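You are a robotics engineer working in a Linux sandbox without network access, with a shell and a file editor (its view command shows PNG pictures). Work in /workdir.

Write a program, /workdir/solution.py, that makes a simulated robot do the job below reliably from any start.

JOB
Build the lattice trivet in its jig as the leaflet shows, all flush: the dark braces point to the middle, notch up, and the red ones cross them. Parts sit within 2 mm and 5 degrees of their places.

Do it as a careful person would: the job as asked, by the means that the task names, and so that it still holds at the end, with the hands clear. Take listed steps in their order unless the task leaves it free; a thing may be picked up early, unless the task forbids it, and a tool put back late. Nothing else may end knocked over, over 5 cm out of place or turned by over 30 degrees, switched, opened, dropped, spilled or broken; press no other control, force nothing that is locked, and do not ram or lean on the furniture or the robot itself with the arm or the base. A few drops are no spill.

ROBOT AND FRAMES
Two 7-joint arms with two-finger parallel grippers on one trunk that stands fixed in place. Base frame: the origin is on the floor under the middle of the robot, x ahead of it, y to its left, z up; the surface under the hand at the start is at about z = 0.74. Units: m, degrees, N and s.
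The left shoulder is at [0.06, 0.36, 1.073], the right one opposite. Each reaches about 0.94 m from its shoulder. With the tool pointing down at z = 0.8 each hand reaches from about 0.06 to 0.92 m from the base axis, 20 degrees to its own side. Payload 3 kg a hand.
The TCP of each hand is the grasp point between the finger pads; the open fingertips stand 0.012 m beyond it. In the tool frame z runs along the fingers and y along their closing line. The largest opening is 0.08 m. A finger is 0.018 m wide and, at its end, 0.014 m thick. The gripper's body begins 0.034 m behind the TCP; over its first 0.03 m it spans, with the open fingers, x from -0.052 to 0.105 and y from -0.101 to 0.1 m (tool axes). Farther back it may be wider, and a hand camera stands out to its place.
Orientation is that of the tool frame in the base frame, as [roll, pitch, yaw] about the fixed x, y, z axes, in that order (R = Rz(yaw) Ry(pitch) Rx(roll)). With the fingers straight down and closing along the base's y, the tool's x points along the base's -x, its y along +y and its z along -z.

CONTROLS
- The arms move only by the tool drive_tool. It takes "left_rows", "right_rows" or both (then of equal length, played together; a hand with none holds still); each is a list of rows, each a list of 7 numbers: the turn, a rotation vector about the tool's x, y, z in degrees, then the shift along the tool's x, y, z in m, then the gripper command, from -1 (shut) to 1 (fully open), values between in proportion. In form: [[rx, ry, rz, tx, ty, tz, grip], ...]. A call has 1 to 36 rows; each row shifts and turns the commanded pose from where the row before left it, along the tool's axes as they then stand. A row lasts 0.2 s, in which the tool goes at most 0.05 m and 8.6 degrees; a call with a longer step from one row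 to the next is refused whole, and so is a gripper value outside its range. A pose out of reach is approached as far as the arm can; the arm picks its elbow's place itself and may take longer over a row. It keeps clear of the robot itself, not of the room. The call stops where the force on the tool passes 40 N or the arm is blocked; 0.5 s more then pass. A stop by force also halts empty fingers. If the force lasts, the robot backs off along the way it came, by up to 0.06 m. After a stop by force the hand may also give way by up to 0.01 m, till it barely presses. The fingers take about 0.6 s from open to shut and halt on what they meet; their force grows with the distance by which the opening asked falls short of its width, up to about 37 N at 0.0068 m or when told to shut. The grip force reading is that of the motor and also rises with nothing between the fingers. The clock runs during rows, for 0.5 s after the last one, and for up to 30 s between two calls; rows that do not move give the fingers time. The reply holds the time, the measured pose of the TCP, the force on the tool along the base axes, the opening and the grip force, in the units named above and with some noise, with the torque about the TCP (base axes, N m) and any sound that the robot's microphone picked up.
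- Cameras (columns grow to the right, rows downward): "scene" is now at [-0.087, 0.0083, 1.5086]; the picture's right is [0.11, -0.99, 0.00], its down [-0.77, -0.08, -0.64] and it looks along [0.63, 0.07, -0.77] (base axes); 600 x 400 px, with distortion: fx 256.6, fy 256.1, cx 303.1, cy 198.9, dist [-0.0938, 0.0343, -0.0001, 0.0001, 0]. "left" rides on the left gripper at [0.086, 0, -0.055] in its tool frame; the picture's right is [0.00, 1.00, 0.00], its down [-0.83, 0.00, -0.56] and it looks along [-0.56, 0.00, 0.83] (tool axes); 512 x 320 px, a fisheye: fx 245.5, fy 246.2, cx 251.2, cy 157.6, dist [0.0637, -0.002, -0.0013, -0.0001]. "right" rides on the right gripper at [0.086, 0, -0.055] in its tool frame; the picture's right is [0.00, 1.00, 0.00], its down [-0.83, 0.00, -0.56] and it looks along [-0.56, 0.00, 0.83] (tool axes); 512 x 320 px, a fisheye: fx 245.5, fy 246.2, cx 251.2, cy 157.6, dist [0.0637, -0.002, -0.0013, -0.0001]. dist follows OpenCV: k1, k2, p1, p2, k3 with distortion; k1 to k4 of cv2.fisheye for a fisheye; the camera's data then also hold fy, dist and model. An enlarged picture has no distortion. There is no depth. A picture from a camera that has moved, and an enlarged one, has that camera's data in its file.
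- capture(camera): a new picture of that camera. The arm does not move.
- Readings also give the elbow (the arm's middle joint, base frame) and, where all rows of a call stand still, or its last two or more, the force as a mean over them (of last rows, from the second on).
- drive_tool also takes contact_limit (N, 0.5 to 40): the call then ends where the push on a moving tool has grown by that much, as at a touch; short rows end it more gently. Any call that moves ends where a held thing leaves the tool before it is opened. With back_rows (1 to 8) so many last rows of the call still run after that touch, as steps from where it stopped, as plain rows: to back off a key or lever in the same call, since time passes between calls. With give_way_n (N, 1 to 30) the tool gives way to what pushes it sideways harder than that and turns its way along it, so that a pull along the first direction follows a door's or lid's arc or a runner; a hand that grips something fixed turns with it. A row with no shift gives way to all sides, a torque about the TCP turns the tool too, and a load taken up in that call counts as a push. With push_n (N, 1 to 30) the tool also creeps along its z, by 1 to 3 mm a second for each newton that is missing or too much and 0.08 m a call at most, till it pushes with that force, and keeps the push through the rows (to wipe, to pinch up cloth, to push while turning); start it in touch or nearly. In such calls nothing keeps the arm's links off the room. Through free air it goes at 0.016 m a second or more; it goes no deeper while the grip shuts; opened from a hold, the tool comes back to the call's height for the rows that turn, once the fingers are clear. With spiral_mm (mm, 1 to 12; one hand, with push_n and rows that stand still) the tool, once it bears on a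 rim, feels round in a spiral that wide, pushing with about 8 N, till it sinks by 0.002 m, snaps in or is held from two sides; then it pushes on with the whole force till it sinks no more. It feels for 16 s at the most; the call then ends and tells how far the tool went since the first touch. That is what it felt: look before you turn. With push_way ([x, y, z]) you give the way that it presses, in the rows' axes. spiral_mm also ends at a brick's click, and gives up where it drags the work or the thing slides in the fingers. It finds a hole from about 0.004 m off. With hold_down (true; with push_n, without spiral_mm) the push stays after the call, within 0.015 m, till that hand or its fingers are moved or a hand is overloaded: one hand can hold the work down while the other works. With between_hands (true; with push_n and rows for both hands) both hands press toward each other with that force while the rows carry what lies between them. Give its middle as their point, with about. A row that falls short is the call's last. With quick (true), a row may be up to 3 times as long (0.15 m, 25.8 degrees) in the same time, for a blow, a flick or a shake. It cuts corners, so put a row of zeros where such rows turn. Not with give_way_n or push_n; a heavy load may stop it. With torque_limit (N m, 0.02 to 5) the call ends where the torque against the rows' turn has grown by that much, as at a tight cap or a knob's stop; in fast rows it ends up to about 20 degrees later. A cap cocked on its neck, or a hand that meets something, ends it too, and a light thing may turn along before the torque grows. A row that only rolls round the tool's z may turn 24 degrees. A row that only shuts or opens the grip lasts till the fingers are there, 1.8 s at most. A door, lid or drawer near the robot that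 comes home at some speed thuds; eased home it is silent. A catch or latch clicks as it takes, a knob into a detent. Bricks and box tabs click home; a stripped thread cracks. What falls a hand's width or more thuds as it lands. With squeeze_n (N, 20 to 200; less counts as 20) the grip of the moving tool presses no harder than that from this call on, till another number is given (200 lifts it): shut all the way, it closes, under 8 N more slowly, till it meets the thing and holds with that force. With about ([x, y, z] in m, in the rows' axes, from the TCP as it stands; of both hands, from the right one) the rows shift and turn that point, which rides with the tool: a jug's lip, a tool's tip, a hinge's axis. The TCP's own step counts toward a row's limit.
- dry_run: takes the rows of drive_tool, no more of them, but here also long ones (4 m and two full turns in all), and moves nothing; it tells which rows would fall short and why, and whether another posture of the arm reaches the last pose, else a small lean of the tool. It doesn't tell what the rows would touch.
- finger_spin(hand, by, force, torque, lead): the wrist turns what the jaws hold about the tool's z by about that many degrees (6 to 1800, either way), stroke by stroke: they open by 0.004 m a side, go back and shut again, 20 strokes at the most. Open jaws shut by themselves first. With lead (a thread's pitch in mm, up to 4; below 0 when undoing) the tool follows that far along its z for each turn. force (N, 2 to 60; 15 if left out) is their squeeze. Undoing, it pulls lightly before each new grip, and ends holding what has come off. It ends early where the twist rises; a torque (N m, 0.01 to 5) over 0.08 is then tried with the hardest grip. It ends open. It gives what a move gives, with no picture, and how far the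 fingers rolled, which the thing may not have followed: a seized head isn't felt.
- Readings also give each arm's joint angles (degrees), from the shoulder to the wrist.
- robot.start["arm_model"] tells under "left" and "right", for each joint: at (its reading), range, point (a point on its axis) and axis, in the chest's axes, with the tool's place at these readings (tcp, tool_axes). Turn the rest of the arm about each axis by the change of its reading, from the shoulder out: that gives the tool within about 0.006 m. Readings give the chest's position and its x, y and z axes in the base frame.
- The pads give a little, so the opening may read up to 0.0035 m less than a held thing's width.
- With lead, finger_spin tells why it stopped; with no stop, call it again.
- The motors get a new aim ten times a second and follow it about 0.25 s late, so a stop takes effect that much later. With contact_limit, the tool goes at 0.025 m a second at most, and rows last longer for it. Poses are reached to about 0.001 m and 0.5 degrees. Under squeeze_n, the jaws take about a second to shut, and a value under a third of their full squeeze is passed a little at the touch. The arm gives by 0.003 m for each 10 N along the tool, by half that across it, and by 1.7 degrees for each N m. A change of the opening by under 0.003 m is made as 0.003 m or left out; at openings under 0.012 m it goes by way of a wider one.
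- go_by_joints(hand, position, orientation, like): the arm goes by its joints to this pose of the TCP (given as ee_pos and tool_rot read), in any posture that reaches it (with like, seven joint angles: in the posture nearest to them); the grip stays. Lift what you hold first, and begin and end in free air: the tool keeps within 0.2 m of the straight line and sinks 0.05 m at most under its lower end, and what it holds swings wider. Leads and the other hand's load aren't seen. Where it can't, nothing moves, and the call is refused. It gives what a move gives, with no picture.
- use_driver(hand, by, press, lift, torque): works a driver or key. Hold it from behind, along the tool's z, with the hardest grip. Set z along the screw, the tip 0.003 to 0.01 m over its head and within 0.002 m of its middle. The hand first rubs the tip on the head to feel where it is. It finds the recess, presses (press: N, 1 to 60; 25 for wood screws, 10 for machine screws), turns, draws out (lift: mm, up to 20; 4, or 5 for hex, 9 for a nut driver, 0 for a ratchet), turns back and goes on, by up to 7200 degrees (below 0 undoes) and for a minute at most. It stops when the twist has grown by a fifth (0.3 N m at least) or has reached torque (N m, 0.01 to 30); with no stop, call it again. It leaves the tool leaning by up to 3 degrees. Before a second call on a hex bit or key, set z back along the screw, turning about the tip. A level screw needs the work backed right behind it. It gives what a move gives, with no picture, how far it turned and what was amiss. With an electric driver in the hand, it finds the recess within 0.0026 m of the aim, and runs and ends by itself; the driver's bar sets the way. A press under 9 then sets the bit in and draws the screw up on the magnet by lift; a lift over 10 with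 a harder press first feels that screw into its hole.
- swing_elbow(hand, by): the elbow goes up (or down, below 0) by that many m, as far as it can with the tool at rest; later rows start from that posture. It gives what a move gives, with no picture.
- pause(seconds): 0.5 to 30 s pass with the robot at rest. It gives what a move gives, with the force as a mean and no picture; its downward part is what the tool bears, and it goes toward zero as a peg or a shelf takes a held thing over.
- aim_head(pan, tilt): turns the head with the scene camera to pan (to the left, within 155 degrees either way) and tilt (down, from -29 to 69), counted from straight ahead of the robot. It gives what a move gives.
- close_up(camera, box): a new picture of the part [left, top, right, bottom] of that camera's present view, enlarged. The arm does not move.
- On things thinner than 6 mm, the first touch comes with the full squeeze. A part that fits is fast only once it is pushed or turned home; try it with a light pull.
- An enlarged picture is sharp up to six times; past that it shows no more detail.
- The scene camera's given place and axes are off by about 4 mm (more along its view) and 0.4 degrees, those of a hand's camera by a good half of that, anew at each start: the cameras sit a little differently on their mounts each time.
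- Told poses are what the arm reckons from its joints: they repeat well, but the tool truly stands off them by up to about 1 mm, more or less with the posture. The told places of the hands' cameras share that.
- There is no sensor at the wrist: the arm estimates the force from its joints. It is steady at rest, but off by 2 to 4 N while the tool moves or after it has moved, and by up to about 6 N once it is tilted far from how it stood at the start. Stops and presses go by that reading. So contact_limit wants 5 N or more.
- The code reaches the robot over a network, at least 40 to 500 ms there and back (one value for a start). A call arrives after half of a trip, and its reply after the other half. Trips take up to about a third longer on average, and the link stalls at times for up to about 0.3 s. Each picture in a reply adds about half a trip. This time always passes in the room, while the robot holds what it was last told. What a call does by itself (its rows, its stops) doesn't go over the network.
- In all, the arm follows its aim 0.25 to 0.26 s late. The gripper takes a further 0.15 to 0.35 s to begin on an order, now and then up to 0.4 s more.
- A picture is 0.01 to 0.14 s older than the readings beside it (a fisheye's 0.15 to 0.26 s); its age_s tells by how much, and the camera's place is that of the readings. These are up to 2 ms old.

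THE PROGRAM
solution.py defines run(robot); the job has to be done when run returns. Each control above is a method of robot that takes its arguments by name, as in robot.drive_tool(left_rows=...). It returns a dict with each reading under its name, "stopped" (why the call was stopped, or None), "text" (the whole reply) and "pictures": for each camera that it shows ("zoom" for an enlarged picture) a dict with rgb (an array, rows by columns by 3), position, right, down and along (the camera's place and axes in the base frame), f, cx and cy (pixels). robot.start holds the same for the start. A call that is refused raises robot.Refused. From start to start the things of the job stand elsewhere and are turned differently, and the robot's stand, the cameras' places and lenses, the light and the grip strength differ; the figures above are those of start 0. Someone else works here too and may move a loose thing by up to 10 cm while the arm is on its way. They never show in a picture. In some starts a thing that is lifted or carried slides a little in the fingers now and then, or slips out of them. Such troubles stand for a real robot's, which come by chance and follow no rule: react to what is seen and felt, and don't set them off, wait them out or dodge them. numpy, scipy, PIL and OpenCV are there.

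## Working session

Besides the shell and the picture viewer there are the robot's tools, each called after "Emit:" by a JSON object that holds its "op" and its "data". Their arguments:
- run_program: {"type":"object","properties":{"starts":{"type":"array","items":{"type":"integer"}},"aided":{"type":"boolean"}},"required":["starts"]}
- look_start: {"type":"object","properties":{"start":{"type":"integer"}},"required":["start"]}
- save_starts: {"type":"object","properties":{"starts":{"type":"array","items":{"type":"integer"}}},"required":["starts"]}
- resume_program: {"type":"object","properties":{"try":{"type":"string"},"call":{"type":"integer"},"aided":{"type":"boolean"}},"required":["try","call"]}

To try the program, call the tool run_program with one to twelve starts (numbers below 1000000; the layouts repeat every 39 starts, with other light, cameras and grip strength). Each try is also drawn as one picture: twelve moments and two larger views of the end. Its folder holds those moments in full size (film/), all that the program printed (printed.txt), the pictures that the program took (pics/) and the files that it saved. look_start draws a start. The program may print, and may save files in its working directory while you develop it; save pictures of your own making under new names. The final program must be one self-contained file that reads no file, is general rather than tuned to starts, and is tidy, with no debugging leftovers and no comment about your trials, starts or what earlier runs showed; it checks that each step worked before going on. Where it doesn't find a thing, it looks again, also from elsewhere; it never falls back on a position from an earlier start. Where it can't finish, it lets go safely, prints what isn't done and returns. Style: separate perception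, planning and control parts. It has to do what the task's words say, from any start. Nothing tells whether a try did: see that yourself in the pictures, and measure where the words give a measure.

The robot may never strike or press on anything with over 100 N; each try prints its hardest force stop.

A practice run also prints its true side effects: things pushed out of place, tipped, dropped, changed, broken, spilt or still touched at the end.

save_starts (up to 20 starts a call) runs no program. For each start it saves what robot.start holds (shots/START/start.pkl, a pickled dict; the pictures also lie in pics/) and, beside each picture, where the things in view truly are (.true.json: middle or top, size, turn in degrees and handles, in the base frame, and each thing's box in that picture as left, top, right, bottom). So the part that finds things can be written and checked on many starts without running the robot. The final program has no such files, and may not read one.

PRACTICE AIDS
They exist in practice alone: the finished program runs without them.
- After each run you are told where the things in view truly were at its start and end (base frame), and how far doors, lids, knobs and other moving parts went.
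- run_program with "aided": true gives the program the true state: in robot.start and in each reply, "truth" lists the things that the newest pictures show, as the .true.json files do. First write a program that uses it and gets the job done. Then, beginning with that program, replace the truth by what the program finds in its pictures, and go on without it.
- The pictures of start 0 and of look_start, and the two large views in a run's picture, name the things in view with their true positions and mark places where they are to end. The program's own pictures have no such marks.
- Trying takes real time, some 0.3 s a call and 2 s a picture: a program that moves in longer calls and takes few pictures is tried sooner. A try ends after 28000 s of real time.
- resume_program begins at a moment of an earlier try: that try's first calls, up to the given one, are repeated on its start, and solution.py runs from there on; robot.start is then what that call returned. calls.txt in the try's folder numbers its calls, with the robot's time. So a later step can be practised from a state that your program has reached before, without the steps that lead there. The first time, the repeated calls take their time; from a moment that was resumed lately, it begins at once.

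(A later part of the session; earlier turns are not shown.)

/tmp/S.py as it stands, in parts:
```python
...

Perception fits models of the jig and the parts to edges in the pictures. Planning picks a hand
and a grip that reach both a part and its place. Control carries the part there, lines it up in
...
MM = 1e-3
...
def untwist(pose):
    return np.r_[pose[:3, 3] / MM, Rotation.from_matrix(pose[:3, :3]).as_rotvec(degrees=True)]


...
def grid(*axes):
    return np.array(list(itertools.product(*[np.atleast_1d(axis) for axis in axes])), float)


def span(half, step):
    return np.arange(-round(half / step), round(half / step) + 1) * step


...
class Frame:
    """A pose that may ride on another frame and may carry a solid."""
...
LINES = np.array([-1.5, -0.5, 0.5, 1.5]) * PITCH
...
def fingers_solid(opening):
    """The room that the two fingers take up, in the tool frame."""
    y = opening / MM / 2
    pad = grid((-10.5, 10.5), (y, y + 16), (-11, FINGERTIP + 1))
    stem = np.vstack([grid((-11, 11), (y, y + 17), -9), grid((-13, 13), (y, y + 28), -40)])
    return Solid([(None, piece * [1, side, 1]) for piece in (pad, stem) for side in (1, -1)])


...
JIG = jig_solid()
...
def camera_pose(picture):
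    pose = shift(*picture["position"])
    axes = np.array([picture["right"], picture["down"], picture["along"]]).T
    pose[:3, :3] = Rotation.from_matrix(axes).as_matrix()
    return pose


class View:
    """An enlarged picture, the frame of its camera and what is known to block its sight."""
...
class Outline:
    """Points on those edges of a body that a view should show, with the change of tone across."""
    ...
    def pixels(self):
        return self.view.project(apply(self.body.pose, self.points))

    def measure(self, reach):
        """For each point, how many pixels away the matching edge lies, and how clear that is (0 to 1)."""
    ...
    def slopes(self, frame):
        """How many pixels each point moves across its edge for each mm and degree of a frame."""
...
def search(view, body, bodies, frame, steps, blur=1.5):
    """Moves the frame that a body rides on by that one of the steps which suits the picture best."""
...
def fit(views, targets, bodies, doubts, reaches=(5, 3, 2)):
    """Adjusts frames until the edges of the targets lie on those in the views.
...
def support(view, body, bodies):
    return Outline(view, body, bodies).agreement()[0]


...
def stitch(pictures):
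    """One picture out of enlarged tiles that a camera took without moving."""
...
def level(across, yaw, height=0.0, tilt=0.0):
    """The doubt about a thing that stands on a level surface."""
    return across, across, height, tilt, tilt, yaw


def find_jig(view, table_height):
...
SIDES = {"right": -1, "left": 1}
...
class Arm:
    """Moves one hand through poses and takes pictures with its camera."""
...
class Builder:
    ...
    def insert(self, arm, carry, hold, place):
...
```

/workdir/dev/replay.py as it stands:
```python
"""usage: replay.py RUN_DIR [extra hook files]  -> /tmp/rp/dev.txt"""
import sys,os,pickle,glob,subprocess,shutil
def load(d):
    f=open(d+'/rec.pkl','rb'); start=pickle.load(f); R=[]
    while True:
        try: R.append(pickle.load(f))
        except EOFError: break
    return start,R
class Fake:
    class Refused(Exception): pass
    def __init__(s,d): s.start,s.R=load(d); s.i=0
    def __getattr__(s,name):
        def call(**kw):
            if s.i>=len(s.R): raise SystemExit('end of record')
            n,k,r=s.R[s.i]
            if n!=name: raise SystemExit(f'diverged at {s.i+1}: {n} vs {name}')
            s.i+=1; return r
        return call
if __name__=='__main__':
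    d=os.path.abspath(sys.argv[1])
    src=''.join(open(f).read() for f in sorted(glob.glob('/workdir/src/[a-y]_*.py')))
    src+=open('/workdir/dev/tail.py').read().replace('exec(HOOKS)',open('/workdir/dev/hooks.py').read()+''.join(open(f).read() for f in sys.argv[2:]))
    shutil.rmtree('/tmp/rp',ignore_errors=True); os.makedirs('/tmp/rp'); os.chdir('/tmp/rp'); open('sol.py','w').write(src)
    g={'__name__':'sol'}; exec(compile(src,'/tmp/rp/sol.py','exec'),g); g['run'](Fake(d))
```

```bash
cd /workdir; cat src/f_builder.py; cat dev/make.py dev/tail.py dev/hooks.py dev/lib.py dev/replay.py; tail -60 solution.py; for s in 18 2 6; do cat runs/009_start$s/dev.txt; done
```

```text
# ------------------------------------------------------------------------------------------------
# Control: the job
# ------------------------------------------------------------------------------------------------

ARM_DOUBT = (0.7, 0.7, 0.7, 0.15, 0.15, 0.15)
TOUCH = 8


class Builder:
    def __init__(self, robot):
        self.arms = {side: Arm(robot, side) for side in SIDES}
        self.head = Head(robot)
        self.scene = None

    def park(self, but=None):
        for arm in self.arms.values():
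            if arm is not but and norm(arm.aim[:3, 3] - arm.rest[:3, 3]) > 0.01:
                if self.scene and self.scene.leaflet:
                    self.travel(arm, arm.rest)
                else:
                    arm.move(arm.rest)

    def travel(self, arm, goal, load=None, without=None):
        points = hand_points(max(arm.opening, 0.04 * (arm.grip + 1)))
        points = points if load is None else np.vstack([points, load])
        path = route(self.scene, arm.side, arm.aim, goal, points, without)
        if path is None:
            raise Setback(f"the {arm.side} hand has no free way")
        arm.follow(path)

    def prepare(self):
        self.park()
        view = self.head.look()
        jig = find_jig(view, 0.74)
        scene = self.scene = Scene(jig)
        self.find_surroundings(view)
        for arm in self.arms.values():
            self.park(but=arm)
            self.calibrate(arm)
        self.find_loose_parts(view)

    def find_surroundings(self, view):
        scene = self.scene
        far, left, near, right = (find_table_edge(view, scene.table, yaw) for yaw in (0, 90, 180, 270))
        scene.wall = Frame(scene.table @ shift(far), solid=WALL)
        scene.middle = scene.table @ shift((far - near) / 2, (left - right) / 2)
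        scene.half_size = np.array([far + near, left + right]) / 2 - 0.02
        scene.leaflet = find_leaflet(view, scene.table, scene.jig)

    def find_loose_parts(self, view):
        scene = self.scene
        known = [scene.jig] + scene.built
        search(view, scene.jig, known, view.camera, grid(span(16, 2), span(16, 2), 0, 0, 0, 0), blur=3)
        fit([view], [scene.jig], known, {view.camera: (6, 6, 8, 0.4, 0.4, 0.4)}, reaches=(8, 5, 3))
        self.find_surroundings(view)
        scene.loose = find_parts(view, scene.middle, scene.half_size, known + [scene.leaflet])

    def calibrate(self, arm):
        """Finds where the camera sits on the hand and where the jig is, from three sides and a touch."""
        jig, inward, views, tools = self.scene.jig, -SIDES[arm.side], [], []
        for x, y, z, yaw in ((-0.03, -0.07, 0.17, 90), (-0.12, -0.03, 0.17, 0), (-0.07, -0.05, 0.09, 40)):
            self.travel(arm, jig.pose @ shift(x, y * inward, z) @ turn(180, 0, 180 + yaw * inward))
            view, tool = arm.look()
            if not views:
                search(view, jig, [jig], jig, grid(span(18, 2), span(18, 2), span(6, 3), 0, 0, 0), blur=3)
                fit([view], [jig], [jig], {jig: level(5, 2, height=5)}, reaches=(8, 5))
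            views.append(view)
            tools.append(tool)
        arm.set_opening(0)
        floor = lifted(arm.aim, jig.pose[2, 3] + FINGERTIP * MM - arm.aim[2, 3])
        arm.move(lifted(floor, 0.008))
        if arm.correct(lifted(floor, -0.008), speed=0.002, contact_limit=6):
            raise Setback("the jig's floor is not where it was seen")
        jig.local = lifted(jig.local, arm.pose[2, 3] - FINGERTIP * MM - jig.pose[2, 3])
        arm.move(lifted(floor, CARRY_HEIGHT))
        mounts = tuple(view.camera for view in views)
        doubts = {jig: level(3, 1), mounts: (2, 2, 2, 0.3, 0.3, 0.2)}
        doubts.update({tool: (0.3, 0.3, 0.3, 0.06, 0.06, 0.06) for tool in tools})
        fit(views, [jig], [jig], doubts, reaches=(10, 6, 3, 2))
        arm.mount.local = mounts[0].local

    def pick_up(self, carry):
        """Looks at the part from above, grips and lifts it."""
        arm, scene, part = self.arms[carry.side], self.scene, carry.part
        self.park(but=arm)
        arm.grip = carry.opening / 0.04 - 1
        self.travel(arm, lifted(part.spot @ carry.pick, CARRY_HEIGHT))
        view, _ = arm.look()
        seen, share = settle(view, part.kind, part.spot, scene.bodies(without=part), 6)
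        if share < 0.55 or seen.stance != part.stance:
            raise Setback(f"a {part.kind.name} is not where it was")
        part.local = seen.pose
        pick = part.spot @ carry.pick
        arm.move(lifted(pick, 0.022))
        arm.correct(lifted(pick, 0.016))
        if not arm.correct(pick, contact_limit=TOUCH):
            arm.move(lifted(pick, CARRY_HEIGHT))
            raise Setback(f"the fingers met something beside a {part.kind.name}")
        arm.set_opening(0)
        hold = inv(arm.pose) @ part.pose
        arm.move(lifted(pick, CARRY_HEIGHT))
        scene.loose.remove(part)
        if abs(arm.opening - carry.width) > 0.004:
            raise Setback(f"a {part.kind.name} is not in the fingers")
        return arm, hold

    def sight(self, arm, kind, hold, wide):
        """The held part's pose in the tool, and the shift that turns true poses into readings."""
        scene = self.scene
        view, tool = arm.look()
        held = Part(kind, hold, tool)
        bodies = scene.bodies() + [held]
        if wide:
            search(view, held, bodies, held, grid(span(8, 1), 0, span(3, 1), 0, span(4, 1), 0))
        near = [part for part in scene.built if view.shows(view.project(apply(part.pose, part.spine))).any()]
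        doubts = {tool: ARM_DOUBT, held: (1.5, 0.3, 1, 0.5, 1, 0.3)}
        if len(scene.built) >= 4:
            doubts[scene.lattice] = level(0.3, 0.1)
        doubts.update({part: level(0.2, 0.1) for part in near})
        fit([view], [held, scene.jig] + near, bodies, doubts, reaches=(8, 5, 3, 2) if wide else (3, 2))
        return held.local, tool.parent.pose @ inv(tool.pose), support(view, held, bodies)

    def insert(self, arm, carry, hold, place):
        scene = self.scene
        seat = inv(scene.lattice.pose) @ carry.goal
        up = carry.goal[:3, 2] * np.sign(carry.goal[2, 2])

        def above(height, offset=np.eye(4)):
            return offset @ shift(*up * height) @ scene.lattice.pose @ seat @ inv(hold)

        self.travel(arm, above(CARRY_HEIGHT - BASE_HEIGHT * MM), load_points(place.kind, hold))
        arm.move(above(place.entry + 0.009))
        hold, offset, share = self.sight(arm, place.kind, hold, wide=True)
        for gap in (7, 5.2, 3.5):
            arm.correct(above(place.entry + gap * MM, offset))
        hold, offset, share = self.sight(arm, place.kind, hold, wide=False)
        arm.correct(above(place.entry + 1.7 * MM, offset))
        arm.correct(above(place.entry + 0 * MM, offset))
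        arm.correct(above(place.short - (0 if place.short else 1.5) * MM, offset), speed=0.002, contact_limit=TOUCH)
        hold, offset, share = self.sight(arm, place.kind, hold, wide=False)
        arm.set_opening(carry.width + 0.006)
        arm.move(lifted(arm.aim, CARRY_HEIGHT))
        part = Part(place.kind, place.pose, scene.lattice)
        scene.built.append(part)
        self.check(arm, part)

    def check(self, arm, part):
        scene = self.scene
        view, tool = arm.look()
        doubts = {tool: ARM_DOUBT, **{each: level(0.2, 0.1) for each in scene.built}, part: (1, 1, 1, 2, 1, 1)}
        fit([view], [scene.jig] + scene.built, scene.bodies(), doubts)

    def build(self):
        self.prepare()
        for place in leaflet_steps():
            parts = [part for part in self.scene.loose if part.kind is place.kind and part.stance == place.stance]
            carry = plan_placing(self.scene, parts, place)
            if carry is None:
                print("no plan for", place.name)
                continue
            arm, hold = self.pick_up(carry)
            self.insert(arm, carry, hold, place)
        self.park()


def run(robot):
    Builder(robot).build()
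import glob,sys
src=''.join(open(f).read() for f in sorted(glob.glob('/workdir/src/[a-y]_*.py')))
if 'final' not in sys.argv:
    hooks=open('/workdir/dev/hooks.py').read()+''.join(open(f).read() for f in sys.argv[1:])
    src+=open('/workdir/dev/tail.py').read().replace('exec(HOOKS)',hooks)
open('/workdir/solution.py','w').write(src); compile(src,'solution.py','exec'); print(len(src.split('\n')),'lines')


# ===== dev harness =====
import pickle, time, traceback, zlib
_log = open("dev.txt", "w")
np.set_printoptions(precision=2, suppress=True, linewidth=220)
def LOG(*a):
    print(*a, file=_log, flush=True)
class Recorder:
    def __init__(self, robot):
        self._robot, self.start, self.Refused, self.n = robot, robot.start, robot.Refused, 0
        self._f = open("rec.pkl", "wb"); pickle.dump(robot.start, self._f)
    def __getattr__(self, name):
        def call(**kw):
            try:
                r = getattr(self._robot, name)(**kw)
            except self.Refused as e:
                LOG("   REFUSED", name, e); raise
            self.n += 1
            pickle.dump((name, kw, r), self._f); self._f.flush()
            if name == "drive_tool":
                for h in ("left", "right"):
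                    if h + "_rows" in kw:
                        t = [l for l in r["text"].split("\n") if ":" not in l[:24]]
                        LOG(f"      #{self.n} t={r['clock']} {h[0]} n={len(kw[h+'_rows'])}", np.array(r[h + "_ee_pos"]) * 1e3, r[h + "_tool_rot"], "F", r[h + "_wrist_force"], "w", r[h + "_grip_width"], r["stopped"] or "", " ".join(t)[:260])
            else:
                LOG(f"      #{self.n} {name}", r["text"][:200] if name == "dry_run" else "")
            return r
        return call
def _wrap(owner, name, after):
    old = getattr(owner, name) if isinstance(owner, type) else globals()[name]
    def new(*a, **k):
        r = old(*a, **k); after(r, *a, **k); return r
    setattr(owner, name, new) if isinstance(owner, type) else globals().__setitem__(name, new)
def _overlay(view, targets, bodies, scale=2):
    im = np.clip((view.rgb - BLACK_LEVEL) * 1.2, 0, 255).astype(np.uint8); im = cv2.resize(im, None, fx=scale, fy=scale, interpolation=cv2.INTER_CUBIC)
    for t in targets:
        o = Outline(view, t, bodies)
        if not len(o.points): continue
        off, cl = o.measure(2.0)
        for p, a, c in zip(o.pixels(), off, cl):
            col = (0, 255, 0) if abs(a) < .7 and c > .3 else (255, 255, 0) if abs(a) < 1.5 and c > .3 else (255, 0, 255)
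            q = ((p + .5) * scale - .5) * 16; cv2.circle(im, (int(q[0]), int(q[1])), 14, col, -1, cv2.LINE_AA, 4)
    return im
_state = {}
def _save(tag, view, targets, bodies, scale=2):
    cv2.imwrite(f"o{_state['robot'].n:04d}_{tag}.jpg", _overlay(view, targets, bodies, scale)[..., ::-1], [1, 88])
def _after_fit(r, views, targets, bodies, doubts, **k): _state["fit"] = (views, targets, bodies, doubts)
_wrap(None, "fit", _after_fit)
exec(HOOKS)
_run = run
def run(robot):
    rec = _state["robot"] = Recorder(robot); t = time.time()
    try:
        _run(rec)
    except BaseException:
        LOG(traceback.format_exc()); print(traceback.format_exc()[-300:])
    LOG("real time", time.time() - t)
def _cal(r, self, arm):
    views, targets, bodies, doubts = _state["fit"]
    LOG("CAL", arm.side, "mount", untwist(inv(arm.told_mount) @ arm.mount.local), "jig", untwist(self.scene.jig.pose), [round(support(v, targets[0], bodies), 2) for v in views])
_wrap(Builder, "calibrate", _cal)
def _parts(r, self, view):
    s = self.scene
    LOG("SURVEY leaflet", untwist(inv(s.table) @ s.leaflet.pose)[[0, 1, 5]], s.half_size, [(p.kind.name[0], p.stance, (p.pose[:2, 3] * 1e3).round().tolist(), round(heading(p.pose))) for p in s.loose])
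    _save("survey", view, s.loose + [s.jig, s.leaflet] + s.built, s.bodies(), 1)
_wrap(Builder, "find_loose_parts", _parts)
def _plan(c, scene, parts, place):
    LOG("PLAN", place.name, None if c is None else (c.side, round(c.cost, 2), c.part.pose[:2, 3] * 1e3, "pick", Rotation.from_matrix((c.part.spot @ c.pick)[:3, :3]).as_euler("xyz", degrees=True), "put", Rotation.from_matrix((c.goal @ inv(c.hold))[:3, :3]).as_euler("xyz", degrees=True), c.opening))
    _state["carry"], _state["place"] = c, place
_wrap(None, "plan_placing", _plan)
def _settle(r, view, kind, spot, others, slack):
    if view.blockers:
        LOG("  SETTLE", untwist(inv(spot) @ r[0].spot), r[0].stance, round(r[1], 2), np.array(r[0].tries)); _save("settle", view, [r[0]], others + [r[0]])
_wrap(None, "settle", _settle)
def _sight(r, self, arm, kind, hold, wide):
    views, targets, bodies, doubts = _state["fit"]; held = targets[0]; c = _state["carry"]
    goal = c.goal if len(self.scene.built) < 4 else self.scene.lattice.pose @ _state.setdefault(_state["place"].name, inv(_state.get("lat", self.scene.lattice.pose)) @ c.goal)
    LOG("  SIGHT hold-nominal", untwist(inv(c.hold) @ r[0]), "arm", untwist(held.parent.local), "part-goal", untwist(inv(goal) @ held.pose), "sup", round(r[2], 2), round(support(views[0], self.scene.jig, bodies), 2), "lat", untwist(self.scene.lattice.local)[[0, 1, 5]])
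    _state["lat"] = self.scene.lattice.pose
    _save("sight", views[0], targets, bodies)
_wrap(Builder, "sight", _sight)
def _check(r, self, arm, part):
    views, targets, bodies, doubts = _state["fit"]
    LOG("  CHECK", untwist(inv(_state["place"].pose) @ part.local), round(support(views[0], part, bodies), 2)); _save("check", views[0], targets, bodies)
_wrap(Builder, "check", _check)
import glob,pickle,types,sys,time,json
import numpy as np,cv2
from PIL import Image
def source(): return ''.join(open(f).read() for f in sorted(glob.glob('/workdir/src/[a-y]_*.py')))
open('/tmp/S.py','w').write(source()); sys.path.insert(0,'/tmp')
import S
from S import *
np.set_printoptions(precision=3,suppress=True,linewidth=200)
def overlay(view,targets,bodies,scale=2,gain=1.3):
    im=np.clip((view.rgb-S.BLACK_LEVEL)*gain,0,255).astype(np.uint8); im=cv2.resize(im,None,fx=scale,fy=scale,interpolation=cv2.INTER_CUBIC)
    for t in targets:
        o=Outline(view,t,bodies)
        if not len(o.points): continue
        off,cl=o.measure(2.0)
        for p,a,c in zip(o.pixels(),off,cl):
            col=(0,255,0) if abs(a)<.7 and c>.3 else (255,255,0) if abs(a)<1.5 and c>.3 else (255,0,255)
            q=((p+.5)*scale-.5)*16; cv2.circle(im,(int(q[0]),int(q[1])),14,col,-1,cv2.LINE_AA,4)
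    return im
def montage(ims,cols,out):
    h=max(i.shape[0] for i in ims);w=max(i.shape[1] for i in ims); W=np.zeros((h*((len(ims)+cols-1)//cols),w*cols,3),np.uint8)
    for k,i in enumerate(ims):
        if i.ndim==2: i=np.dstack([i]*3)
        W[(k//cols)*h:(k//cols)*h+i.shape[0],(k%cols)*w:(k%cols)*w+i.shape[1]]=i
    Image.fromarray(W).save(out)
STARTS=[1,2,3,5,6,7,8,11,12,13,18,19]
def collected(s): return pickle.load(open(f'/workdir/runs/006_start{s}/log.pkl','rb'))['log']
"""usage: replay.py RUN_DIR [extra hook files]  -> /tmp/rp/dev.txt"""
import sys,os,pickle,glob,subprocess,shutil
< truncated lines 290-416 >
... [179.9, 0.1, 89.7] F [1.0, 0.2, 0.4] w 0.08  left joints allow a turn about the tool's z of: [180.0, -220.0]
      #44 close_up 
      #45 t=73.5 l n=11 [559.3 132.1 841.5] [-179.9, 0.1, 139.8] F [-0.4, 0.1, 0.0] w 0.08  left joints allow a turn about the tool's z of: [230.0, -170.0]
      #46 close_up 
      #47 t=76.4 l n=9 [509.1 113.1 921.5] [180.0, -0.1, 179.6] F [0.2, 0.5, 0.2] w 0.08  left joints allow a turn about the tool's z of: [240.0, -90.0]
      #48 close_up 
      #49 t=78.5 l n=5 [548.9  82.8 851.9] [179.9, -20.1, 179.6] F [-1.1, 0.4, 0.8] w 0.08  left joints allow a turn about the tool's z of: [270.0, -130.0]
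      #50 close_up 
      #51 t=80.6 l n=5 [579.  163.  801.3] [-179.7, 0.2, 179.4] F [-1.3, -0.7, 1.2] w 0.08  left joints allow a turn about the tool's z of: [270.0, -140.0]
      #52 close_up 
      #53 t=83.7 l n=10 [549.   53.  881.3] [179.9, 0.1, -135.7] F [-0.1, 0.9, 0.0] w 0.08  left joints allow a turn about the tool's z of: [320.0, -80.0]
      #54 close_up 
      #55 t=86.8 l n=10 [589.1  42.8 851.7] [180.0, 10.0, -100.5] F [-0.1, 1.0, 0.4] w 0.08  left joints allow a turn about the tool's z of: [350.0, -40.0]
      #56 close_up 
      #57 t=93.1 l n=26 [559.3 132.5 801.5] [179.8, 0.2, 139.9] F [0.2, -0.8, 0.9] w 0.08  left joints allow a turn about the tool's z of: [230.0, -170.0]
      #58 t=94.7 l n=1 [559.3 132.4 801.6] [179.8, 0.2, 139.5] F [0.5, -0.7, 0.9] w 0.0  left joints allow a turn about the tool's z of: [230.0, -170.0]
      #59 t=96.0 l n=3 [559.  132.8 769.7] [179.8, 0.2, 139.5] F [-0.2, -0.7, 0.7] w 0.0  left joints allow a turn about the tool's z of: [230.0, -170.0]
      #60 t=97.9 l n=6 [559.2 133.  764.1] [-179.9, -0.2, 139.5] F [-0.4, -0.8, 1.0] w 0.0 stopped in row 6 (left hand): the force on the tool changed by as much as was asked; the commanded pose now lies on the row's line, as far along as the tool got left joints allow a turn about the tool's z of: [230.0, -170.0] stopped in row 6 (left hand): the force on the tool changed by as much as was asked; the commanded pose now lies on the row's line, as far along as the tool got
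touch 0.7641
      #61 close_up 
      #62 t=99.6 l n=3 [559.  133.1 813.9] [-179.9, -0.2, 139.5] F [0.2, 0.8, 0.3] w 0.0  left joints allow a turn about the tool's z of: [230.0, -170.0]
real time 121.41965413093567
      #1 t=4.2 r n=18 [ 279.8 -660.1 1000. ] [-179.9, -0.1, 150.2] F [-0.2, 0.8, -1.5] w 0.08  right joints allow a turn about the tool's z of: [190.0, -230.0]
      #2 t=8.3 l n=18 [ 279.7  660.5 1000.3] [180.0, -0.2, -150.0] F [1.0, 0.3, -0.9] w 0.08  left joints allow a turn about the tool's z of: [230.0, -190.0]
      #3 aim_head 
      #4 capture 
      #5 close_up 
      #6 close_up 
      #7 close_up 
      #8 close_up 
      #9 close_up 
      #10 close_up 
      #11 t=16.6 r n=25 [602.4 -31.7 921.9] [179.8, -0.2, -90.3] F [-0.8, -0.4, -1.8] w 0.08  right joints allow a turn about the tool's z of: [210.0, -180.0]
      #12 close_up 
      #13 t=18.1 r n=4 [ 632.5  -11.7 1002.3] [179.8, -10.2, -90.3] F [-1.0, 1.0, -1.4] w 0.08  right joints allow a turn about the tool's z of: [180.0, -170.0]
      #14 close_up 
      #15 t=20.3 r n=8 [632.5 -21.9 811.9] [179.8, 0.1, -90.3] F [-0.4, -0.6, 0.0] w 0.08  right joints allow a turn about the tool's z of: [210.0, -180.0]
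      #16 close_up 
      #17 t=21.7 r n=4 [572.3 -21.6 787.3] [179.9, 0.1, -90.3] F [-0.4, -0.2, 0.0] w 0.08  right joints allow a turn about the tool's z of: [210.0, -190.0]
      #18 close_up 
      #19 t=24.6 r n=11 [562.5 -11.8 842.1] [-180.0, 0.1, -140.5] F [-1.2, 0.3, -1.0] w 0.08  right joints allow a turn about the tool's z of: [160.0, -240.0]
      #20 close_up 
      #21 t=27.1 r n=9 [512.6   8.8 922. ] [179.8, 0.1, 179.7] F [-1.4, 1.3, -0.6] w 0.08  right joints allow a turn about the tool's z of: [110.0, -280.0]
      #22 close_up 
      #23 t=28.7 r n=5 [552.7  38.3 851.8] [-179.9, -20.1, 179.7] F [-1.4, -0.8, -1.5] w 0.08  right joints allow a turn about the tool's z of: [100.0, -270.0]
      #24 close_up 
      #25 t=30.4 r n=5 [581.8 -42.2 802. ] [179.9, 0.1, 179.6] F [-0.8, 0.9, -1.2] w 0.08  right joints allow a turn about the tool's z of: [120.0, -270.0]
      #26 close_up 
      #27 t=33.0 r n=10 [553.1  68.2 881.8] [-180.0, -0.1, 134.7] F [0.0, 1.1, -2.1] w 0.08  right joints allow a turn about the tool's z of: [60.0, -320.0]
      #28 close_up 
the right hand has no free way
      #29 t=37.2 r n=18 [562.4 -12.3 802.1] [-179.9, -0.2, -140.5] F [-0.4, -0.6, -1.3] w 0.08  right joints allow a turn about the tool's z of: [160.0, -240.0]
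      #30 t=38.8 r n=1 [562.5 -12.3 802.1] [-179.9, -0.2, -140.5] F [-0.4, -0.7, -1.3] w 0.0  right joints allow a turn about the tool's z of: [160.0, -240.0]
      #31 t=40.0 r n=3 [562.6 -11.9 769.9] [-179.9, -0.2, -140.6] F [-1.8, -0.6, -0.7] w 0.0  right joints allow a turn about the tool's z of: [160.0, -240.0]
      #32 t=41.5 r n=6 [562.3 -11.9 764.3] [179.8, 0.1, -140.0] F [-2.4, -0.3, -1.3] w 0.0 stopped in row 5 (right hand): the force on the tool changed by as much as was asked; the commanded pose now lies on the row's line, as far along as the tool got right joints allow a turn about the tool's z of: [160.0, -240.0] stopped in row 5 (right hand): the force on the tool changed by as much as was asked; the commanded pose now lies on the row's line, as far along as the tool got
touch 0.7643
      #33 close_up 
      #34 t=42.8 r n=3 [562.2 -11.6 814.5] [179.8, 0.1, -140.0] F [-0.9, 0.6, -1.0] w 0.0  right joints allow a turn about the tool's z of: [160.0, -240.0]
      #35 t=48.5 r n=26 [ 277.2 -658.2 1001.3] [179.8, 0.2, 149.9] F [-0.7, -0.3, -0.6] w 0.0  right joints allow a turn about the tool's z of: [190.0, -230.0]
      #36 t=49.3 r n=1 [ 280.1 -659.7  999.8] [-179.5, 0.0, 149.9] F [-1.0, -0.2, -0.2] w 0.0  right joints allow a turn about the tool's z of: [190.0, -230.0]
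      #37 t=54.7 l n=24 [602.8 108.6 922.7] [-179.6, 0.2, 89.5] F [1.4, 1.6, -0.2] w 0.08  left joints allow a turn about the tool's z of: [150.0, -220.0]
      #38 close_up 
      #39 t=56.1 l n=4 [ 633.4   88.4 1002.7] [-180.0, -9.8, 89.6] F [2.3, 0.6, -1.4] w 0.08  left joints allow a turn about the tool's z of: [160.0, -180.0]
      #40 close_up 
      #41 t=58.4 l n=8 [632.7  98.5 812.1] [-179.7, 0.3, 89.7] F [3.3, 0.1, 0.6] w 0.08  left joints allow a turn about the tool's z of: [170.0, -220.0]
      #42 close_up 
      #43 t=59.8 l n=4 [572.1  98.7 788. ] [-179.8, 0.3, 89.6] F [2.5, 0.9, 0.2] w 0.08  left joints allow a turn about the tool's z of: [180.0, -220.0]
      #44 close_up 
      #45 t=62.7 l n=11 [562.7  89.2 843.2] [-179.8, -0.1, 139.6] F [1.2, 1.3, -1.3] w 0.08  left joints allow a turn about the tool's z of: [230.0, -170.0]
      #46 close_up 
      #47 t=65.1 l n=9 [512.5  69.  922.9] [-179.9, -0.1, 179.6] F [1.9, 1.4, -0.5] w 0.08  left joints allow a turn about the tool's z of: [240.0, -90.0]
      #48 close_up 
      #49 t=66.8 l n=5 [552.2  39.2 852.7] [-179.6, -20.3, 179.4] F [2.6, 1.7, -0.3] w 0.08  left joints allow a turn about the tool's z of: [270.0, -110.0]
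      #50 close_up 
      #51 t=68.4 l n=5 [582.5 118.3 802.6] [-180.0, -0.2, 179.4] F [1.5, 1.3, 1.4] w 0.08  left joints allow a turn about the tool's z of: [270.0, -130.0]
      #52 close_up 
      #53 t=71.0 l n=10 [551.9   9.5 882.5] [179.9, -0.2, -135.4] F [1.8, 1.7, -1.5] w 0.08  left joints allow a turn about the tool's z of: [320.0, -70.0]
      #54 close_up 
the left hand has no free way
      #55 t=75.3 l n=18 [562.6  89.  802.5] [-180.0, -0.1, 139.4] F [0.8, 1.5, 1.3] w 0.08  left joints allow a turn about the tool's z of: [230.0, -170.0]
      #56 t=76.9 l n=1 [562.5  88.9 802.4] [-180.0, -0.1, 139.4] F [1.0, 1.5, 1.3] w 0.0  left joints allow a turn about the tool's z of: [230.0, -170.0]
      #57 t=78.0 l n=3 [562.8  89.1 770.4] [-180.0, -0.1, 139.4] F [0.0, 1.7, 0.1] w 0.0  left joints allow a turn about the tool's z of: [230.0, -170.0]
      #58 t=79.8 l n=7 [562.6  88.4 764.1] [-180.0, -0.1, 139.4] F [1.7, 2.3, 0.7] w 0.0 stopped in row 6 (left hand): the force on the tool changed by as much as was asked; the commanded pose now lies on the row's line, as far along as the tool got left joints allow a turn about the tool's z of: [230.0, -170.0] stopped in row 6 (left hand): the force on the tool changed by as much as was asked; the commanded pose now lies on the row's line, as far along as the tool got
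touch 0.7641
      #59 close_up 
      #60 t=81.1 l n=3 [562.6  88.5 814.6] [-180.0, 0.0, 139.4] F [1.2, 0.1, 1.6] w 0.0  left joints allow a turn about the tool's z of: [230.0, -170.0]
real time 107.02909517288208
      #1 t=4.2 r n=18 [ 279.3 -660.5  999.6] [-179.9, 0.0, 149.9] F [0.7, -1.6, -1.0] w 0.08  right joints allow a turn about the tool's z of: [190.0, -230.0]
      #2 t=8.5 l n=18 [ 280.4  659.9 1000.3] [-179.8, 0.0, -150.2] F [0.7, 0.4, -0.2] w 0.08  left joints allow a turn about the tool's z of: [230.0, -190.0]
      #3 aim_head 
      #4 capture 
      #5 close_up 
      #6 close_up 
      #7 close_up 
      #8 close_up 
      #9 close_up 
      #10 close_up 
      #11 t=18.8 r n=25 [598.5 -32.5 922.9] [179.9, -0.1, -90.0] F [0.3, -0.9, 0.2] w 0.08  right joints allow a turn about the tool's z of: [210.0, -180.0]
      #12 close_up 
      #13 t=20.6 r n=4 [ 628.   -13.9 1001.8] [179.9, -10.1, -90.1] F [-0.7, -1.1, -1.2] w 0.08  right joints allow a turn about the tool's z of: [180.0, -160.0]
      #14 close_up 
      #15 t=23.2 r n=8 [628.5 -22.9 812.6] [179.8, -0.3, -90.1] F [-0.4, -0.7, 0.1] w 0.08  right joints allow a turn about the tool's z of: [210.0, -180.0]
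      #16 close_up 
      #17 t=25.0 r n=4 [567.9 -23.  787.2] [179.9, -0.2, -90.1] F [-0.2, -1.3, -0.4] w 0.08  right joints allow a turn about the tool's z of: [210.0, -190.0]
      #18 close_up 
      #19 t=28.2 r n=11 [558.7 -13.6 842.4] [-179.9, 0.2, -140.2] F [-0.6, -0.8, -0.7] w 0.08  right joints allow a turn about the tool's z of: [160.0, -240.0]
      #20 close_up 
      #21 t=31.0 r n=9 [508.3   6.6 922.6] [179.7, 0.1, 179.9] F [-0.1, -2.3, -0.1] w 0.08  right joints allow a turn about the tool's z of: [110.0, -280.0]
      #22 close_up 
      #23 t=33.1 r n=5 [548.7  36.9 852.3] [179.8, -19.9, -179.9] F [0.1, -1.5, -1.0] w 0.08  right joints allow a turn about the tool's z of: [100.0, -270.0]
      #24 close_up 
      #25 t=35.1 r n=5 [578.4 -42.9 802.2] [179.8, -0.2, 179.8] F [0.8, -1.8, -0.9] w 0.08  right joints allow a turn about the tool's z of: [120.0, -270.0]
      #26 close_up 
      #27 t=38.1 r n=10 [548.5  66.6 882.2] [-179.9, 0.1, 134.8] F [-0.4, 0.2, -0.6] w 0.08  right joints allow a turn about the tool's z of: [60.0, -320.0]
      #28 close_up 
the right hand has no free way
      #29 t=42.7 r n=18 [558.7 -12.9 802.5] [-179.9, -0.2, -140.4] F [0.0, -1.7, -0.6] w 0.08  right joints allow a turn about the tool's z of: [160.0, -240.0]
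      #30 t=44.4 r n=1 [558.7 -12.9 802.6] [-179.9, -0.2, -140.4] F [-0.1, -1.8, -0.6] w 0.0  right joints allow a turn about the tool's z of: [160.0, -240.0]
      #31 t=45.8 r n=3 [557.9 -13.6 769.8] [-179.9, -0.2, -140.4] F [-1.1, -0.8, -0.1] w 0.0  right joints allow a turn about the tool's z of: [160.0, -240.0]
      #32 t=47.4 r n=6 [558.9 -12.6 764.5] [179.8, 0.0, -139.9] F [-1.1, -1.3, 0.4] w 0.0 stopped in row 5 (right hand): the force on the tool changed by as much as was asked; the commanded pose now lies on the row's line, as far along as the tool got right joints allow a turn about the tool's z of: [160.0, -240.0] stopped in row 5 (right hand): the force on the tool changed by as much as was asked; the commanded pose now lies on the row's line, as far along as the tool got
touch 0.7645
      #33 close_up 
      #34 t=49.0 r n=3 [558.  -12.6 814.1] [179.9, 0.1, -140.0] F [-0.7, -0.8, -0.2] w 0.0  right joints allow a turn about the tool's z of: [160.0, -240.0]
      #35 t=54.9 r n=26 [ 277.4 -659.7  998.6] [179.9, 0.1, 149.8] F [-0.2, -0.6, 0.0] w 0.0  right joints allow a turn about the tool's z of: [190.0, -230.0]
      #36 t=60.4 l n=24 [597.7 105.3 924.6] [179.9, 0.2, 89.7] F [1.4, -0.2, -0.9] w 0.08  left joints allow a turn about the tool's z of: [150.0, -220.0]
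      #37 t=61.3 l n=1 [598.5 107.9 923. ] [179.9, 0.2, 89.8] F [1.3, 0.0, -0.5] w 0.08  left joints allow a turn about the tool's z of: [150.0, -220.0]
      #38 close_up 
      #39 t=63.1 l n=4 [ 627.8   88.3 1003.1] [179.9, -9.8, 89.8] F [0.3, 1.2, -2.0] w 0.08  left joints allow a turn about the tool's z of: [160.0, -210.0]
      #40 close_up 
      #41 t=65.8 l n=8 [628.8  97.6 812.7] [-180.0, 0.0, 89.8] F [0.6, 0.6, -0.5] w 0.08  left joints allow a turn about the tool's z of: [180.0, -220.0]
      #42 close_up 
      #43 t=67.6 l n=4 [568.7  97.4 787.7] [-180.0, 0.0, 89.8] F [1.1, 0.1, -0.2] w 0.08  left joints allow a turn about the tool's z of: [180.0, -220.0]
      #44 close_up 
      #45 t=70.8 l n=11 [558.6  87.8 842.8] [179.9, 0.2, 139.6] F [1.3, 0.8, -0.4] w 0.08  left joints allow a turn about the tool's z of: [230.0, -170.0]
      #46 close_up 
      #47 t=73.7 l n=9 [508.2  68.2 922.5] [179.8, 0.3, 179.5] F [1.5, 0.2, -0.5] w 0.08  left joints allow a turn about the tool's z of: [240.0, -90.0]
      #48 close_up 
      #49 t=75.7 l n=5 [548.3  38.1 852.5] [-179.8, -20.0, 179.7] F [2.1, 1.0, -2.0] w 0.08  left joints allow a turn about the tool's z of: [270.0, -110.0]
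      #50 close_up 
      #51 t=77.7 l n=5 [578.1 118.2 802.2] [-179.9, -0.2, 179.7] F [0.8, 0.6, -1.3] w 0.08  left joints allow a turn about the tool's z of: [270.0, -130.0]
      #52 close_up 
      #53 t=80.7 l n=10 [548.4   8.1 882.2] [-180.0, 0.0, -135.2] F [1.6, -0.5, -1.4] w 0.08  left joints allow a turn about the tool's z of: [320.0, -70.0]
      #54 close_up 
the left hand has no free way
      #55 t=85.3 l n=18 [558.4  88.1 802. ] [-179.8, 0.0, 139.8] F [-1.2, 1.7, -0.6] w 0.08  left joints allow a turn about the tool's z of: [230.0, -170.0]
      #56 t=87.2 l n=1 [558.4  88.2 802. ] [-179.8, 0.0, 139.8] F [-1.3, 1.7, -0.6] w 0.0  left joints allow a turn about the tool's z of: [230.0, -170.0]
      #57 t=88.6 l n=3 [558.2  88.5 770.5] [-179.8, 0.0, 139.8] F [-0.5, -0.6, 0.5] w 0.0  left joints allow a turn about the tool's z of: [230.0, -170.0]
      #58 t=90.4 l n=7 [558.7  88.  763.8] [-179.8, -0.1, 139.8] F [-0.6, 0.0, 0.8] w 0.0 stopped in row 6 (left hand): the force on the tool changed by as much as was asked; the commanded pose now lies on the row's line, as far along as the tool got left joints allow a turn about the tool's z of: [240.0, -170.0] stopped in row 6 (left hand): the force on the tool changed by as much as was asked; the commanded pose now lies on the row's line, as far along as the tool got
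touch 0.7638
      #59 close_up 
      #60 t=92.0 l n=3 [558.3  87.9 814.2] [179.7, -0.1, 139.8] F [0.8, 0.0, -0.4] w 0.0  left joints allow a turn about the tool's z of: [230.0, -170.0]
real time 108.00914978981018
```

```bash
cd /workdir; cat dev/replay.py; grep -h "^touch" runs/009_start*/dev.txt; cat > /tmp/t8.py <<'EOF'
import sys; sys.path.insert(0,'/workdir/dev')
from lib import *
import replay
def load(s):
    start,calls=replay.load(f'/workdir/runs/009_start{s}')
    class R: pass
    r=R(); r.start=start
    out={}
    tiles=[c[2]['pictures']['zoom'] for c in calls if c[0]=='close_up' and c[1]['camera']=='scene']
    pic=stitch(tiles); view=View(pic,Frame(camera_pose(pic))); jig0=find_jig(view,0.74)
    for side in SIDES:
        arm=Arm(r,side); views=[];tools=[]
        for c in calls:
            if c[0]=='close_up' and c[1]['camera']==side:
                p=c[2]['pictures']['zoom']
                tool=Frame(np.eye(4),Frame(camera_pose(p)@inv(arm.told_mount)))
                f=Frame(np.eye(4),tool,fingers_solid(c[2].get(side+'_grip_width',0.08) if len(views)<9 else 0.0))
                views.append(View(p,Frame(arm.told_mount,tool),[f])); tools.append(tool)
        jig=Frame(jig0.pose,solid=JIG)
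        search(views[0], jig, [jig], jig, grid(span(18, 2), span(18, 2), span(6, 3), 0, 0, 0), blur=3)
        fit(views[:1], [jig], [jig], {jig: level(5, 2, height=5)}, reaches=(8, 5))
        mounts=tuple(v.camera for v in views)
        d={jig:level(5,1,height=5),mounts:(2,2,5,.3,.3,.3)}; d.update({t:(.3,.3,.3,.06,.06,.06) for t in tools})
        fit(views,[jig],[jig],d,reaches=(12,10,6,3,2,2))
        print(s,side,len(views),'mount',untwist(inv(arm.told_mount)@mounts[0].local),'jig',untwist(jig.pose),[round(support(v,jig,[jig]),2) for v in views])
        out[side]=(views,tools,jig,arm.told_mount)
    return out
D={s:load(s) for s in (18,2,6)}
pickle.dump(D,open('/tmp/cal.pkl','wb'))
EOF
python3 /tmp/t8.py
```

```text
"""usage: replay.py RUN_DIR [extra hook files]  -> /tmp/rp/dev.txt"""
import sys,os,pickle,glob,subprocess,shutil
def load(d):
    f=open(d+'/rec.pkl','rb'); start=pickle.load(f); R=[]
    while True:
        try: R.append(pickle.load(f))
        except EOFError: break
    return start,R
class Fake:
    class Refused(Exception): pass
    def __init__(s,d): s.start,s.R=load(d); s.i=0
    def __getattr__(s,name):
        def call(**kw):
            if s.i>=len(s.R): raise SystemExit('end of record')
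            n,k,r=s.R[s.i]
            if n!=name: raise SystemExit(f'diverged at {s.i+1}: {n} vs {name}')
            s.i+=1; return r
        return call
if __name__=='__main__':
    d=os.path.abspath(sys.argv[1])
    src=''.join(open(f).read() for f in sorted(glob.glob('/workdir/src/[a-y]_*.py')))
    src+=open('/workdir/dev/tail.py').read().replace('exec(HOOKS)',open('/workdir/dev/hooks.py').read()+''.join(open(f).read() for f in sys.argv[2:]))
    shutil.rmtree('/tmp/rp',ignore_errors=True); os.makedirs('/tmp/rp'); os.chdir('/tmp/rp'); open('sol.py','w').write(src)
    g={'__name__':'sol'}; exec(compile(src,'/tmp/rp/sol.py','exec'),g); g['run'](Fake(d))
touch 0.7645
touch 0.7641
touch 0.7643
touch 0.7641
touch 0.7645
touch 0.7638
18 right 10 mount [-1.341 -1.319  4.304  0.114  0.101  0.216] jig [624.859  84.198 752.235   0.      0.      0.   ] [np.float64(0.93), np.float64(0.93), np.float64(0.9), np.float64(0.9), np.float64(0.94), np.float64(0.93), np.float64(0.95), np.float64(0.94), np.float64(0.92), np.float64(0.92)]
18 left 11 mount [-0.904  0.018 -0.25   0.095 -0.045  0.053] jig [625.821  86.241 750.625   0.      0.      0.131] [np.float64(0.92), np.float64(0.91), np.float64(0.88), np.float64(0.9), np.float64(0.92), np.float64(0.94), np.float64(0.9), np.float64(0.94), np.float64(0.93), np.float64(0.82), np.float64(0.86)]
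2 right 10 mount [ 0.559 -0.349 -5.673 -0.011  0.153 -0.298] jig [623.976  36.055 750.921   0.      0.      0.214] [np.float64(0.94), np.float64(0.94), np.float64(0.91), np.float64(0.86), np.float64(0.93), np.float64(0.92), np.float64(0.72), np.float64(0.91), np.float64(0.93), np.float64(0.77)]
2 left 10 mount [ 1.242 -0.815  3.423 -0.202  0.256 -0.003] jig [624.667  34.136 752.259   0.      0.      0.052] [np.float64(0.89), np.float64(0.89), np.float64(0.84), np.float64(0.85), np.float64(0.86), np.float64(0.9), np.float64(0.91), np.float64(0.89), np.float64(0.85), np.float64(0.87)]
6 right 10 mount [-2.554  2.089  1.248  0.119  0.027  0.405] jig [626.116  34.69  751.922   0.      0.      0.053] [np.float64(0.91), np.float64(0.9), np.float64(0.88), np.float64(0.9), np.float64(0.92), np.float64(0.91), np.float64(0.82), np.float64(0.91), np.float64(0.92), np.float64(0.83)]
6 left 10 mount [ 1.411  1.553 -2.755 -0.114 -0.046 -0.114] jig [624.281  35.713 750.426   0.      0.     -0.151] [np.float64(0.93), np.float64(0.93), np.float64(0.85), np.float64(0.82), np.float64(0.92), np.float64(0.92), np.float64(0.68), np.float64(0.9), np.float64(0.9), np.float64(0.76)]
```

```bash
cd /workdir; cat > /tmp/t9.py <<'EOF'
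import sys; sys.path.insert(0,'/workdir/dev')
from lib import *
D=pickle.load(open('/tmp/cal.pkl','rb'))
names=['inner','slotend','outer','RL','BX','BY','RH','BH','slot/2','pitch*1.5','bias']
def feats(p):
    x,y,z=(p/MM).T; F=np.zeros((len(p),10,3)); c=lambda a,b:np.abs(np.abs(a)-b)<0.02
    F[:,0,1]=c(y,102)*np.sign(y); F[:,1,1]=c(y,113.6)*np.sign(y); F[:,2,1]=c(y,130)*np.sign(y)
    F[:,3,0]=c(x,120)*np.sign(x); F[:,4,0]=c(x,124)*np.sign(x); F[:,5,1]=c(y,132)*np.sign(y)
    F[:,6,2]=c(z,7); F[:,7,2]=-1.0*c(z,12)
    k=np.abs(x[:,None]-LINES).argmin(1); d=x-LINES[k]; w=c(d,4.6)&(np.abs(y)<114)
    F[:,8,0]=w*np.sign(d); F[:,9,0]=w*LINES[k]/93
    return F
def run(focal=True,dist=True,armp=(.3,.06),dims=True,quiet=False):
    blocks=[];cols=11;prior=[1.5 if dims else 1e-4]*10+[.5];mean=[0]*11;info=[]
    for s in D:
        for side in D[s]:
            views,tools,jig,told=D[s][side]
            c0=cols; cols+=6+6+3+6*len(views)
            prior+=[5,5,5,1e-3,1e-3,1]+[2,2,5,.3,.3,.3]+[1 if focal else 1e-4, 1 if dist else 1e-4,.2]+([armp[0]]*3+[armp[1]]*3)*len(views)
            mean+=[0]*6+list(-untwist(inv(told)@views[0].camera.local))+[0,0,0]+[v for t in tools for v in -untwist(t.local)]
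            info.append((s,side,c0))
            for i,(v,t) in enumerate(zip(views,tools)):
                o=Outline(v,jig,[jig]); off,cl=o.measure(2.0); sl=o.slopes(jig)
                px=o.pixels()-v.centre; rad=(px*o.across).sum(1); r2=(px**2).sum(1)/v.focal**2
                G=np.c_[np.einsum('nfk,nk->nf',feats(o.points),sl[:,:3]),np.sign(o.change[:,0])*np.minimum(np.abs(o.change[:,0])*2,1)]
                blocks.append((G,c0,np.c_[sl,o.slopes(v.camera),rad*.01,rad*r2*.01,G[:,10]],c0+15+6*i,o.slopes(t),off,cl*o.weight,o,v,s,side,i))
    A=np.zeros((sum(len(b[5]) for b in blocks),cols));r=0
    for b in blocks:
        n=len(b[5]);A[r:r+n,:11]=b[0];A[r:r+n,b[1]:b[1]+15]=b[2];A[r:r+n,b[3]:b[3]+6]=b[4];r+=n
    y=np.concatenate([b[5] for b in blocks]);w=np.concatenate([b[6] for b in blocks])/.3**2
    prior=np.array(prior,float);mean=np.array(mean,float);x=np.zeros(cols)
    for it in range(8):
        W=w/(1+((y-A@x)/.8)**2)**2
        H=A.T@(A*W[:,None])+np.diag(prior**-2); x=np.linalg.solve(H,A.T@(W*y)+mean/prior**2)
    sd=np.sqrt(np.diag(inv(H)))
    print('rms',np.sqrt((W*(y-A@x)**2).sum()/W.sum()),'before',np.sqrt((W*y**2).sum()/W.sum()))
    print({n:(round(float(a),2),round(float(b),2)) for n,a,b in zip(names,x,sd)})
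    for s,side,c0 in info:
        views,tools,jig,told=D[s][side]
        te=(x-mean)[c0+15:c0+15+6*len(views)].reshape(-1,6)
        print(s,side[0],'jig',(untwist(jig.pose)+x[c0:c0+6])[[0,1,2,5]].round(2),'mount',(x-mean)[c0+6:c0+12].round(2),'f%,k%,bias',x[c0+12:c0+15].round(2),'tool sd',te.std(0).round(2))
    return blocks,y-A@x,x
np.set_printoptions(precision=2)
for kw in (dict(),dict(focal=False,dist=False)):
    print(kw); blocks,res,x=run(**kw)
EOF
python3 /tmp/t9.py
```

```text
{}
rms 0.22244609898938364 before 0.3304716175759485
{'inner': (0.09, 0.06), 'slotend': (0.01, 0.07), 'outer': (-0.07, 0.08), 'RL': (-0.19, 0.07), 'BX': (-0.27, 0.07), 'BY': (-0.08, 0.08), 'RH': (-0.14, 0.01), 'BH': (1.58, 0.09), 'slot/2': (0.0, 0.01), 'pitch*1.5': (-0.03, 0.06), 'bias': (-0.3, 0.08)}
18 r jig [624.71  84.27 751.67   0.01] mount [-1.34 -1.95  4.74  0.04  0.11  0.21] f%,k%,bias [ 0.19 -0.09  0.03] tool sd [0.14 0.13 0.16 0.03 0.05 0.02]
18 l jig [625.7   86.2  750.75   0.12] mount [-0.87 -0.17 -0.11  0.05 -0.06  0.06] f%,k%,bias [-0.06  0.03  0.01] tool sd [0.22 0.12 0.15 0.03 0.04 0.02]
2 r jig [623.84  36.1  750.66   0.23] mount [ 0.53 -0.88 -5.54 -0.1   0.17 -0.31] f%,k%,bias [ 0.18 -0.04  0.07] tool sd [0.2  0.27 0.14 0.03 0.03 0.03]
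2 l jig [624.59  34.02 752.08  -0.02] mount [ 1.44 -1.13  3.78 -0.25  0.21  0.06] f%,k%,bias [ 0.05 -0.09 -0.18] tool sd [0.19 0.49 0.21 0.05 0.04 0.03]
6 r jig [625.87  34.77 751.53   0.1 ] mount [-2.56  1.51  1.49  0.04  0.05  0.37] f%,k%,bias [0.12 0.07 0.02] tool sd [0.16 0.25 0.08 0.1  0.1  0.04]
6 l jig [624.2   35.58 750.16  -0.2 ] mount [ 1.55  1.16 -2.47 -0.18 -0.08 -0.07] f%,k%,bias [ 0.1   0.01 -0.01] tool sd [0.19 0.14 0.15 0.04 0.06 0.03]
{'focal': False, 'dist': False}
rms 0.22281657612963549 before 0.33026300538509384
{'inner': (0.17, 0.06), 'slotend': (0.09, 0.06), 'outer': (0.02, 0.07), 'RL': (-0.11, 0.07), 'BX': (-0.18, 0.07), 'BY': (0.01, 0.07), 'RH': (-0.13, 0.01), 'BH': (1.62, 0.08), 'slot/2': (0.0, 0.01), 'pitch*1.5': (0.04, 0.05), 'bias': (-0.3, 0.08)}
18 r jig [624.75  84.28 751.75   0.01] mount [-1.34 -1.86  4.8   0.06  0.11  0.22] f%,k%,bias [ 0.   -0.    0.04] tool sd [0.08 0.13 0.16 0.03 0.04 0.02]
18 l jig [625.72  86.2  750.63   0.12] mount [-0.86 -0.28 -0.23  0.04 -0.06  0.06] f%,k%,bias [-0.    0.    0.01] tool sd [0.24 0.12 0.16 0.03 0.05 0.02]
2 r jig [623.87  36.11 750.83   0.22] mount [ 0.55 -0.73 -5.54 -0.07  0.16 -0.3 ] f%,k%,bias [ 0.   -0.    0.07] tool sd [0.15 0.28 0.14 0.02 0.03 0.03]
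2 l jig [624.62  34.02 751.96  -0.02] mount [ 1.45 -1.21  3.76 -0.25  0.21  0.06] f%,k%,bias [-0.   -0.   -0.18] tool sd [0.18 0.48 0.2  0.05 0.03 0.03]
6 r jig [625.9   34.79 751.69   0.1 ] mount [-2.57  1.64  1.45  0.07  0.06  0.37] f%,k%,bias [0.   0.   0.02] tool sd [0.15 0.26 0.09 0.1  0.11 0.03]
6 l jig [624.23  35.56 750.23  -0.2 ] mount [ 1.55  1.23 -2.49 -0.17 -0.08 -0.07] f%,k%,bias [ 0.    0.   -0.01] tool sd [0.16 0.14 0.15 0.04 0.06 0.03]
```

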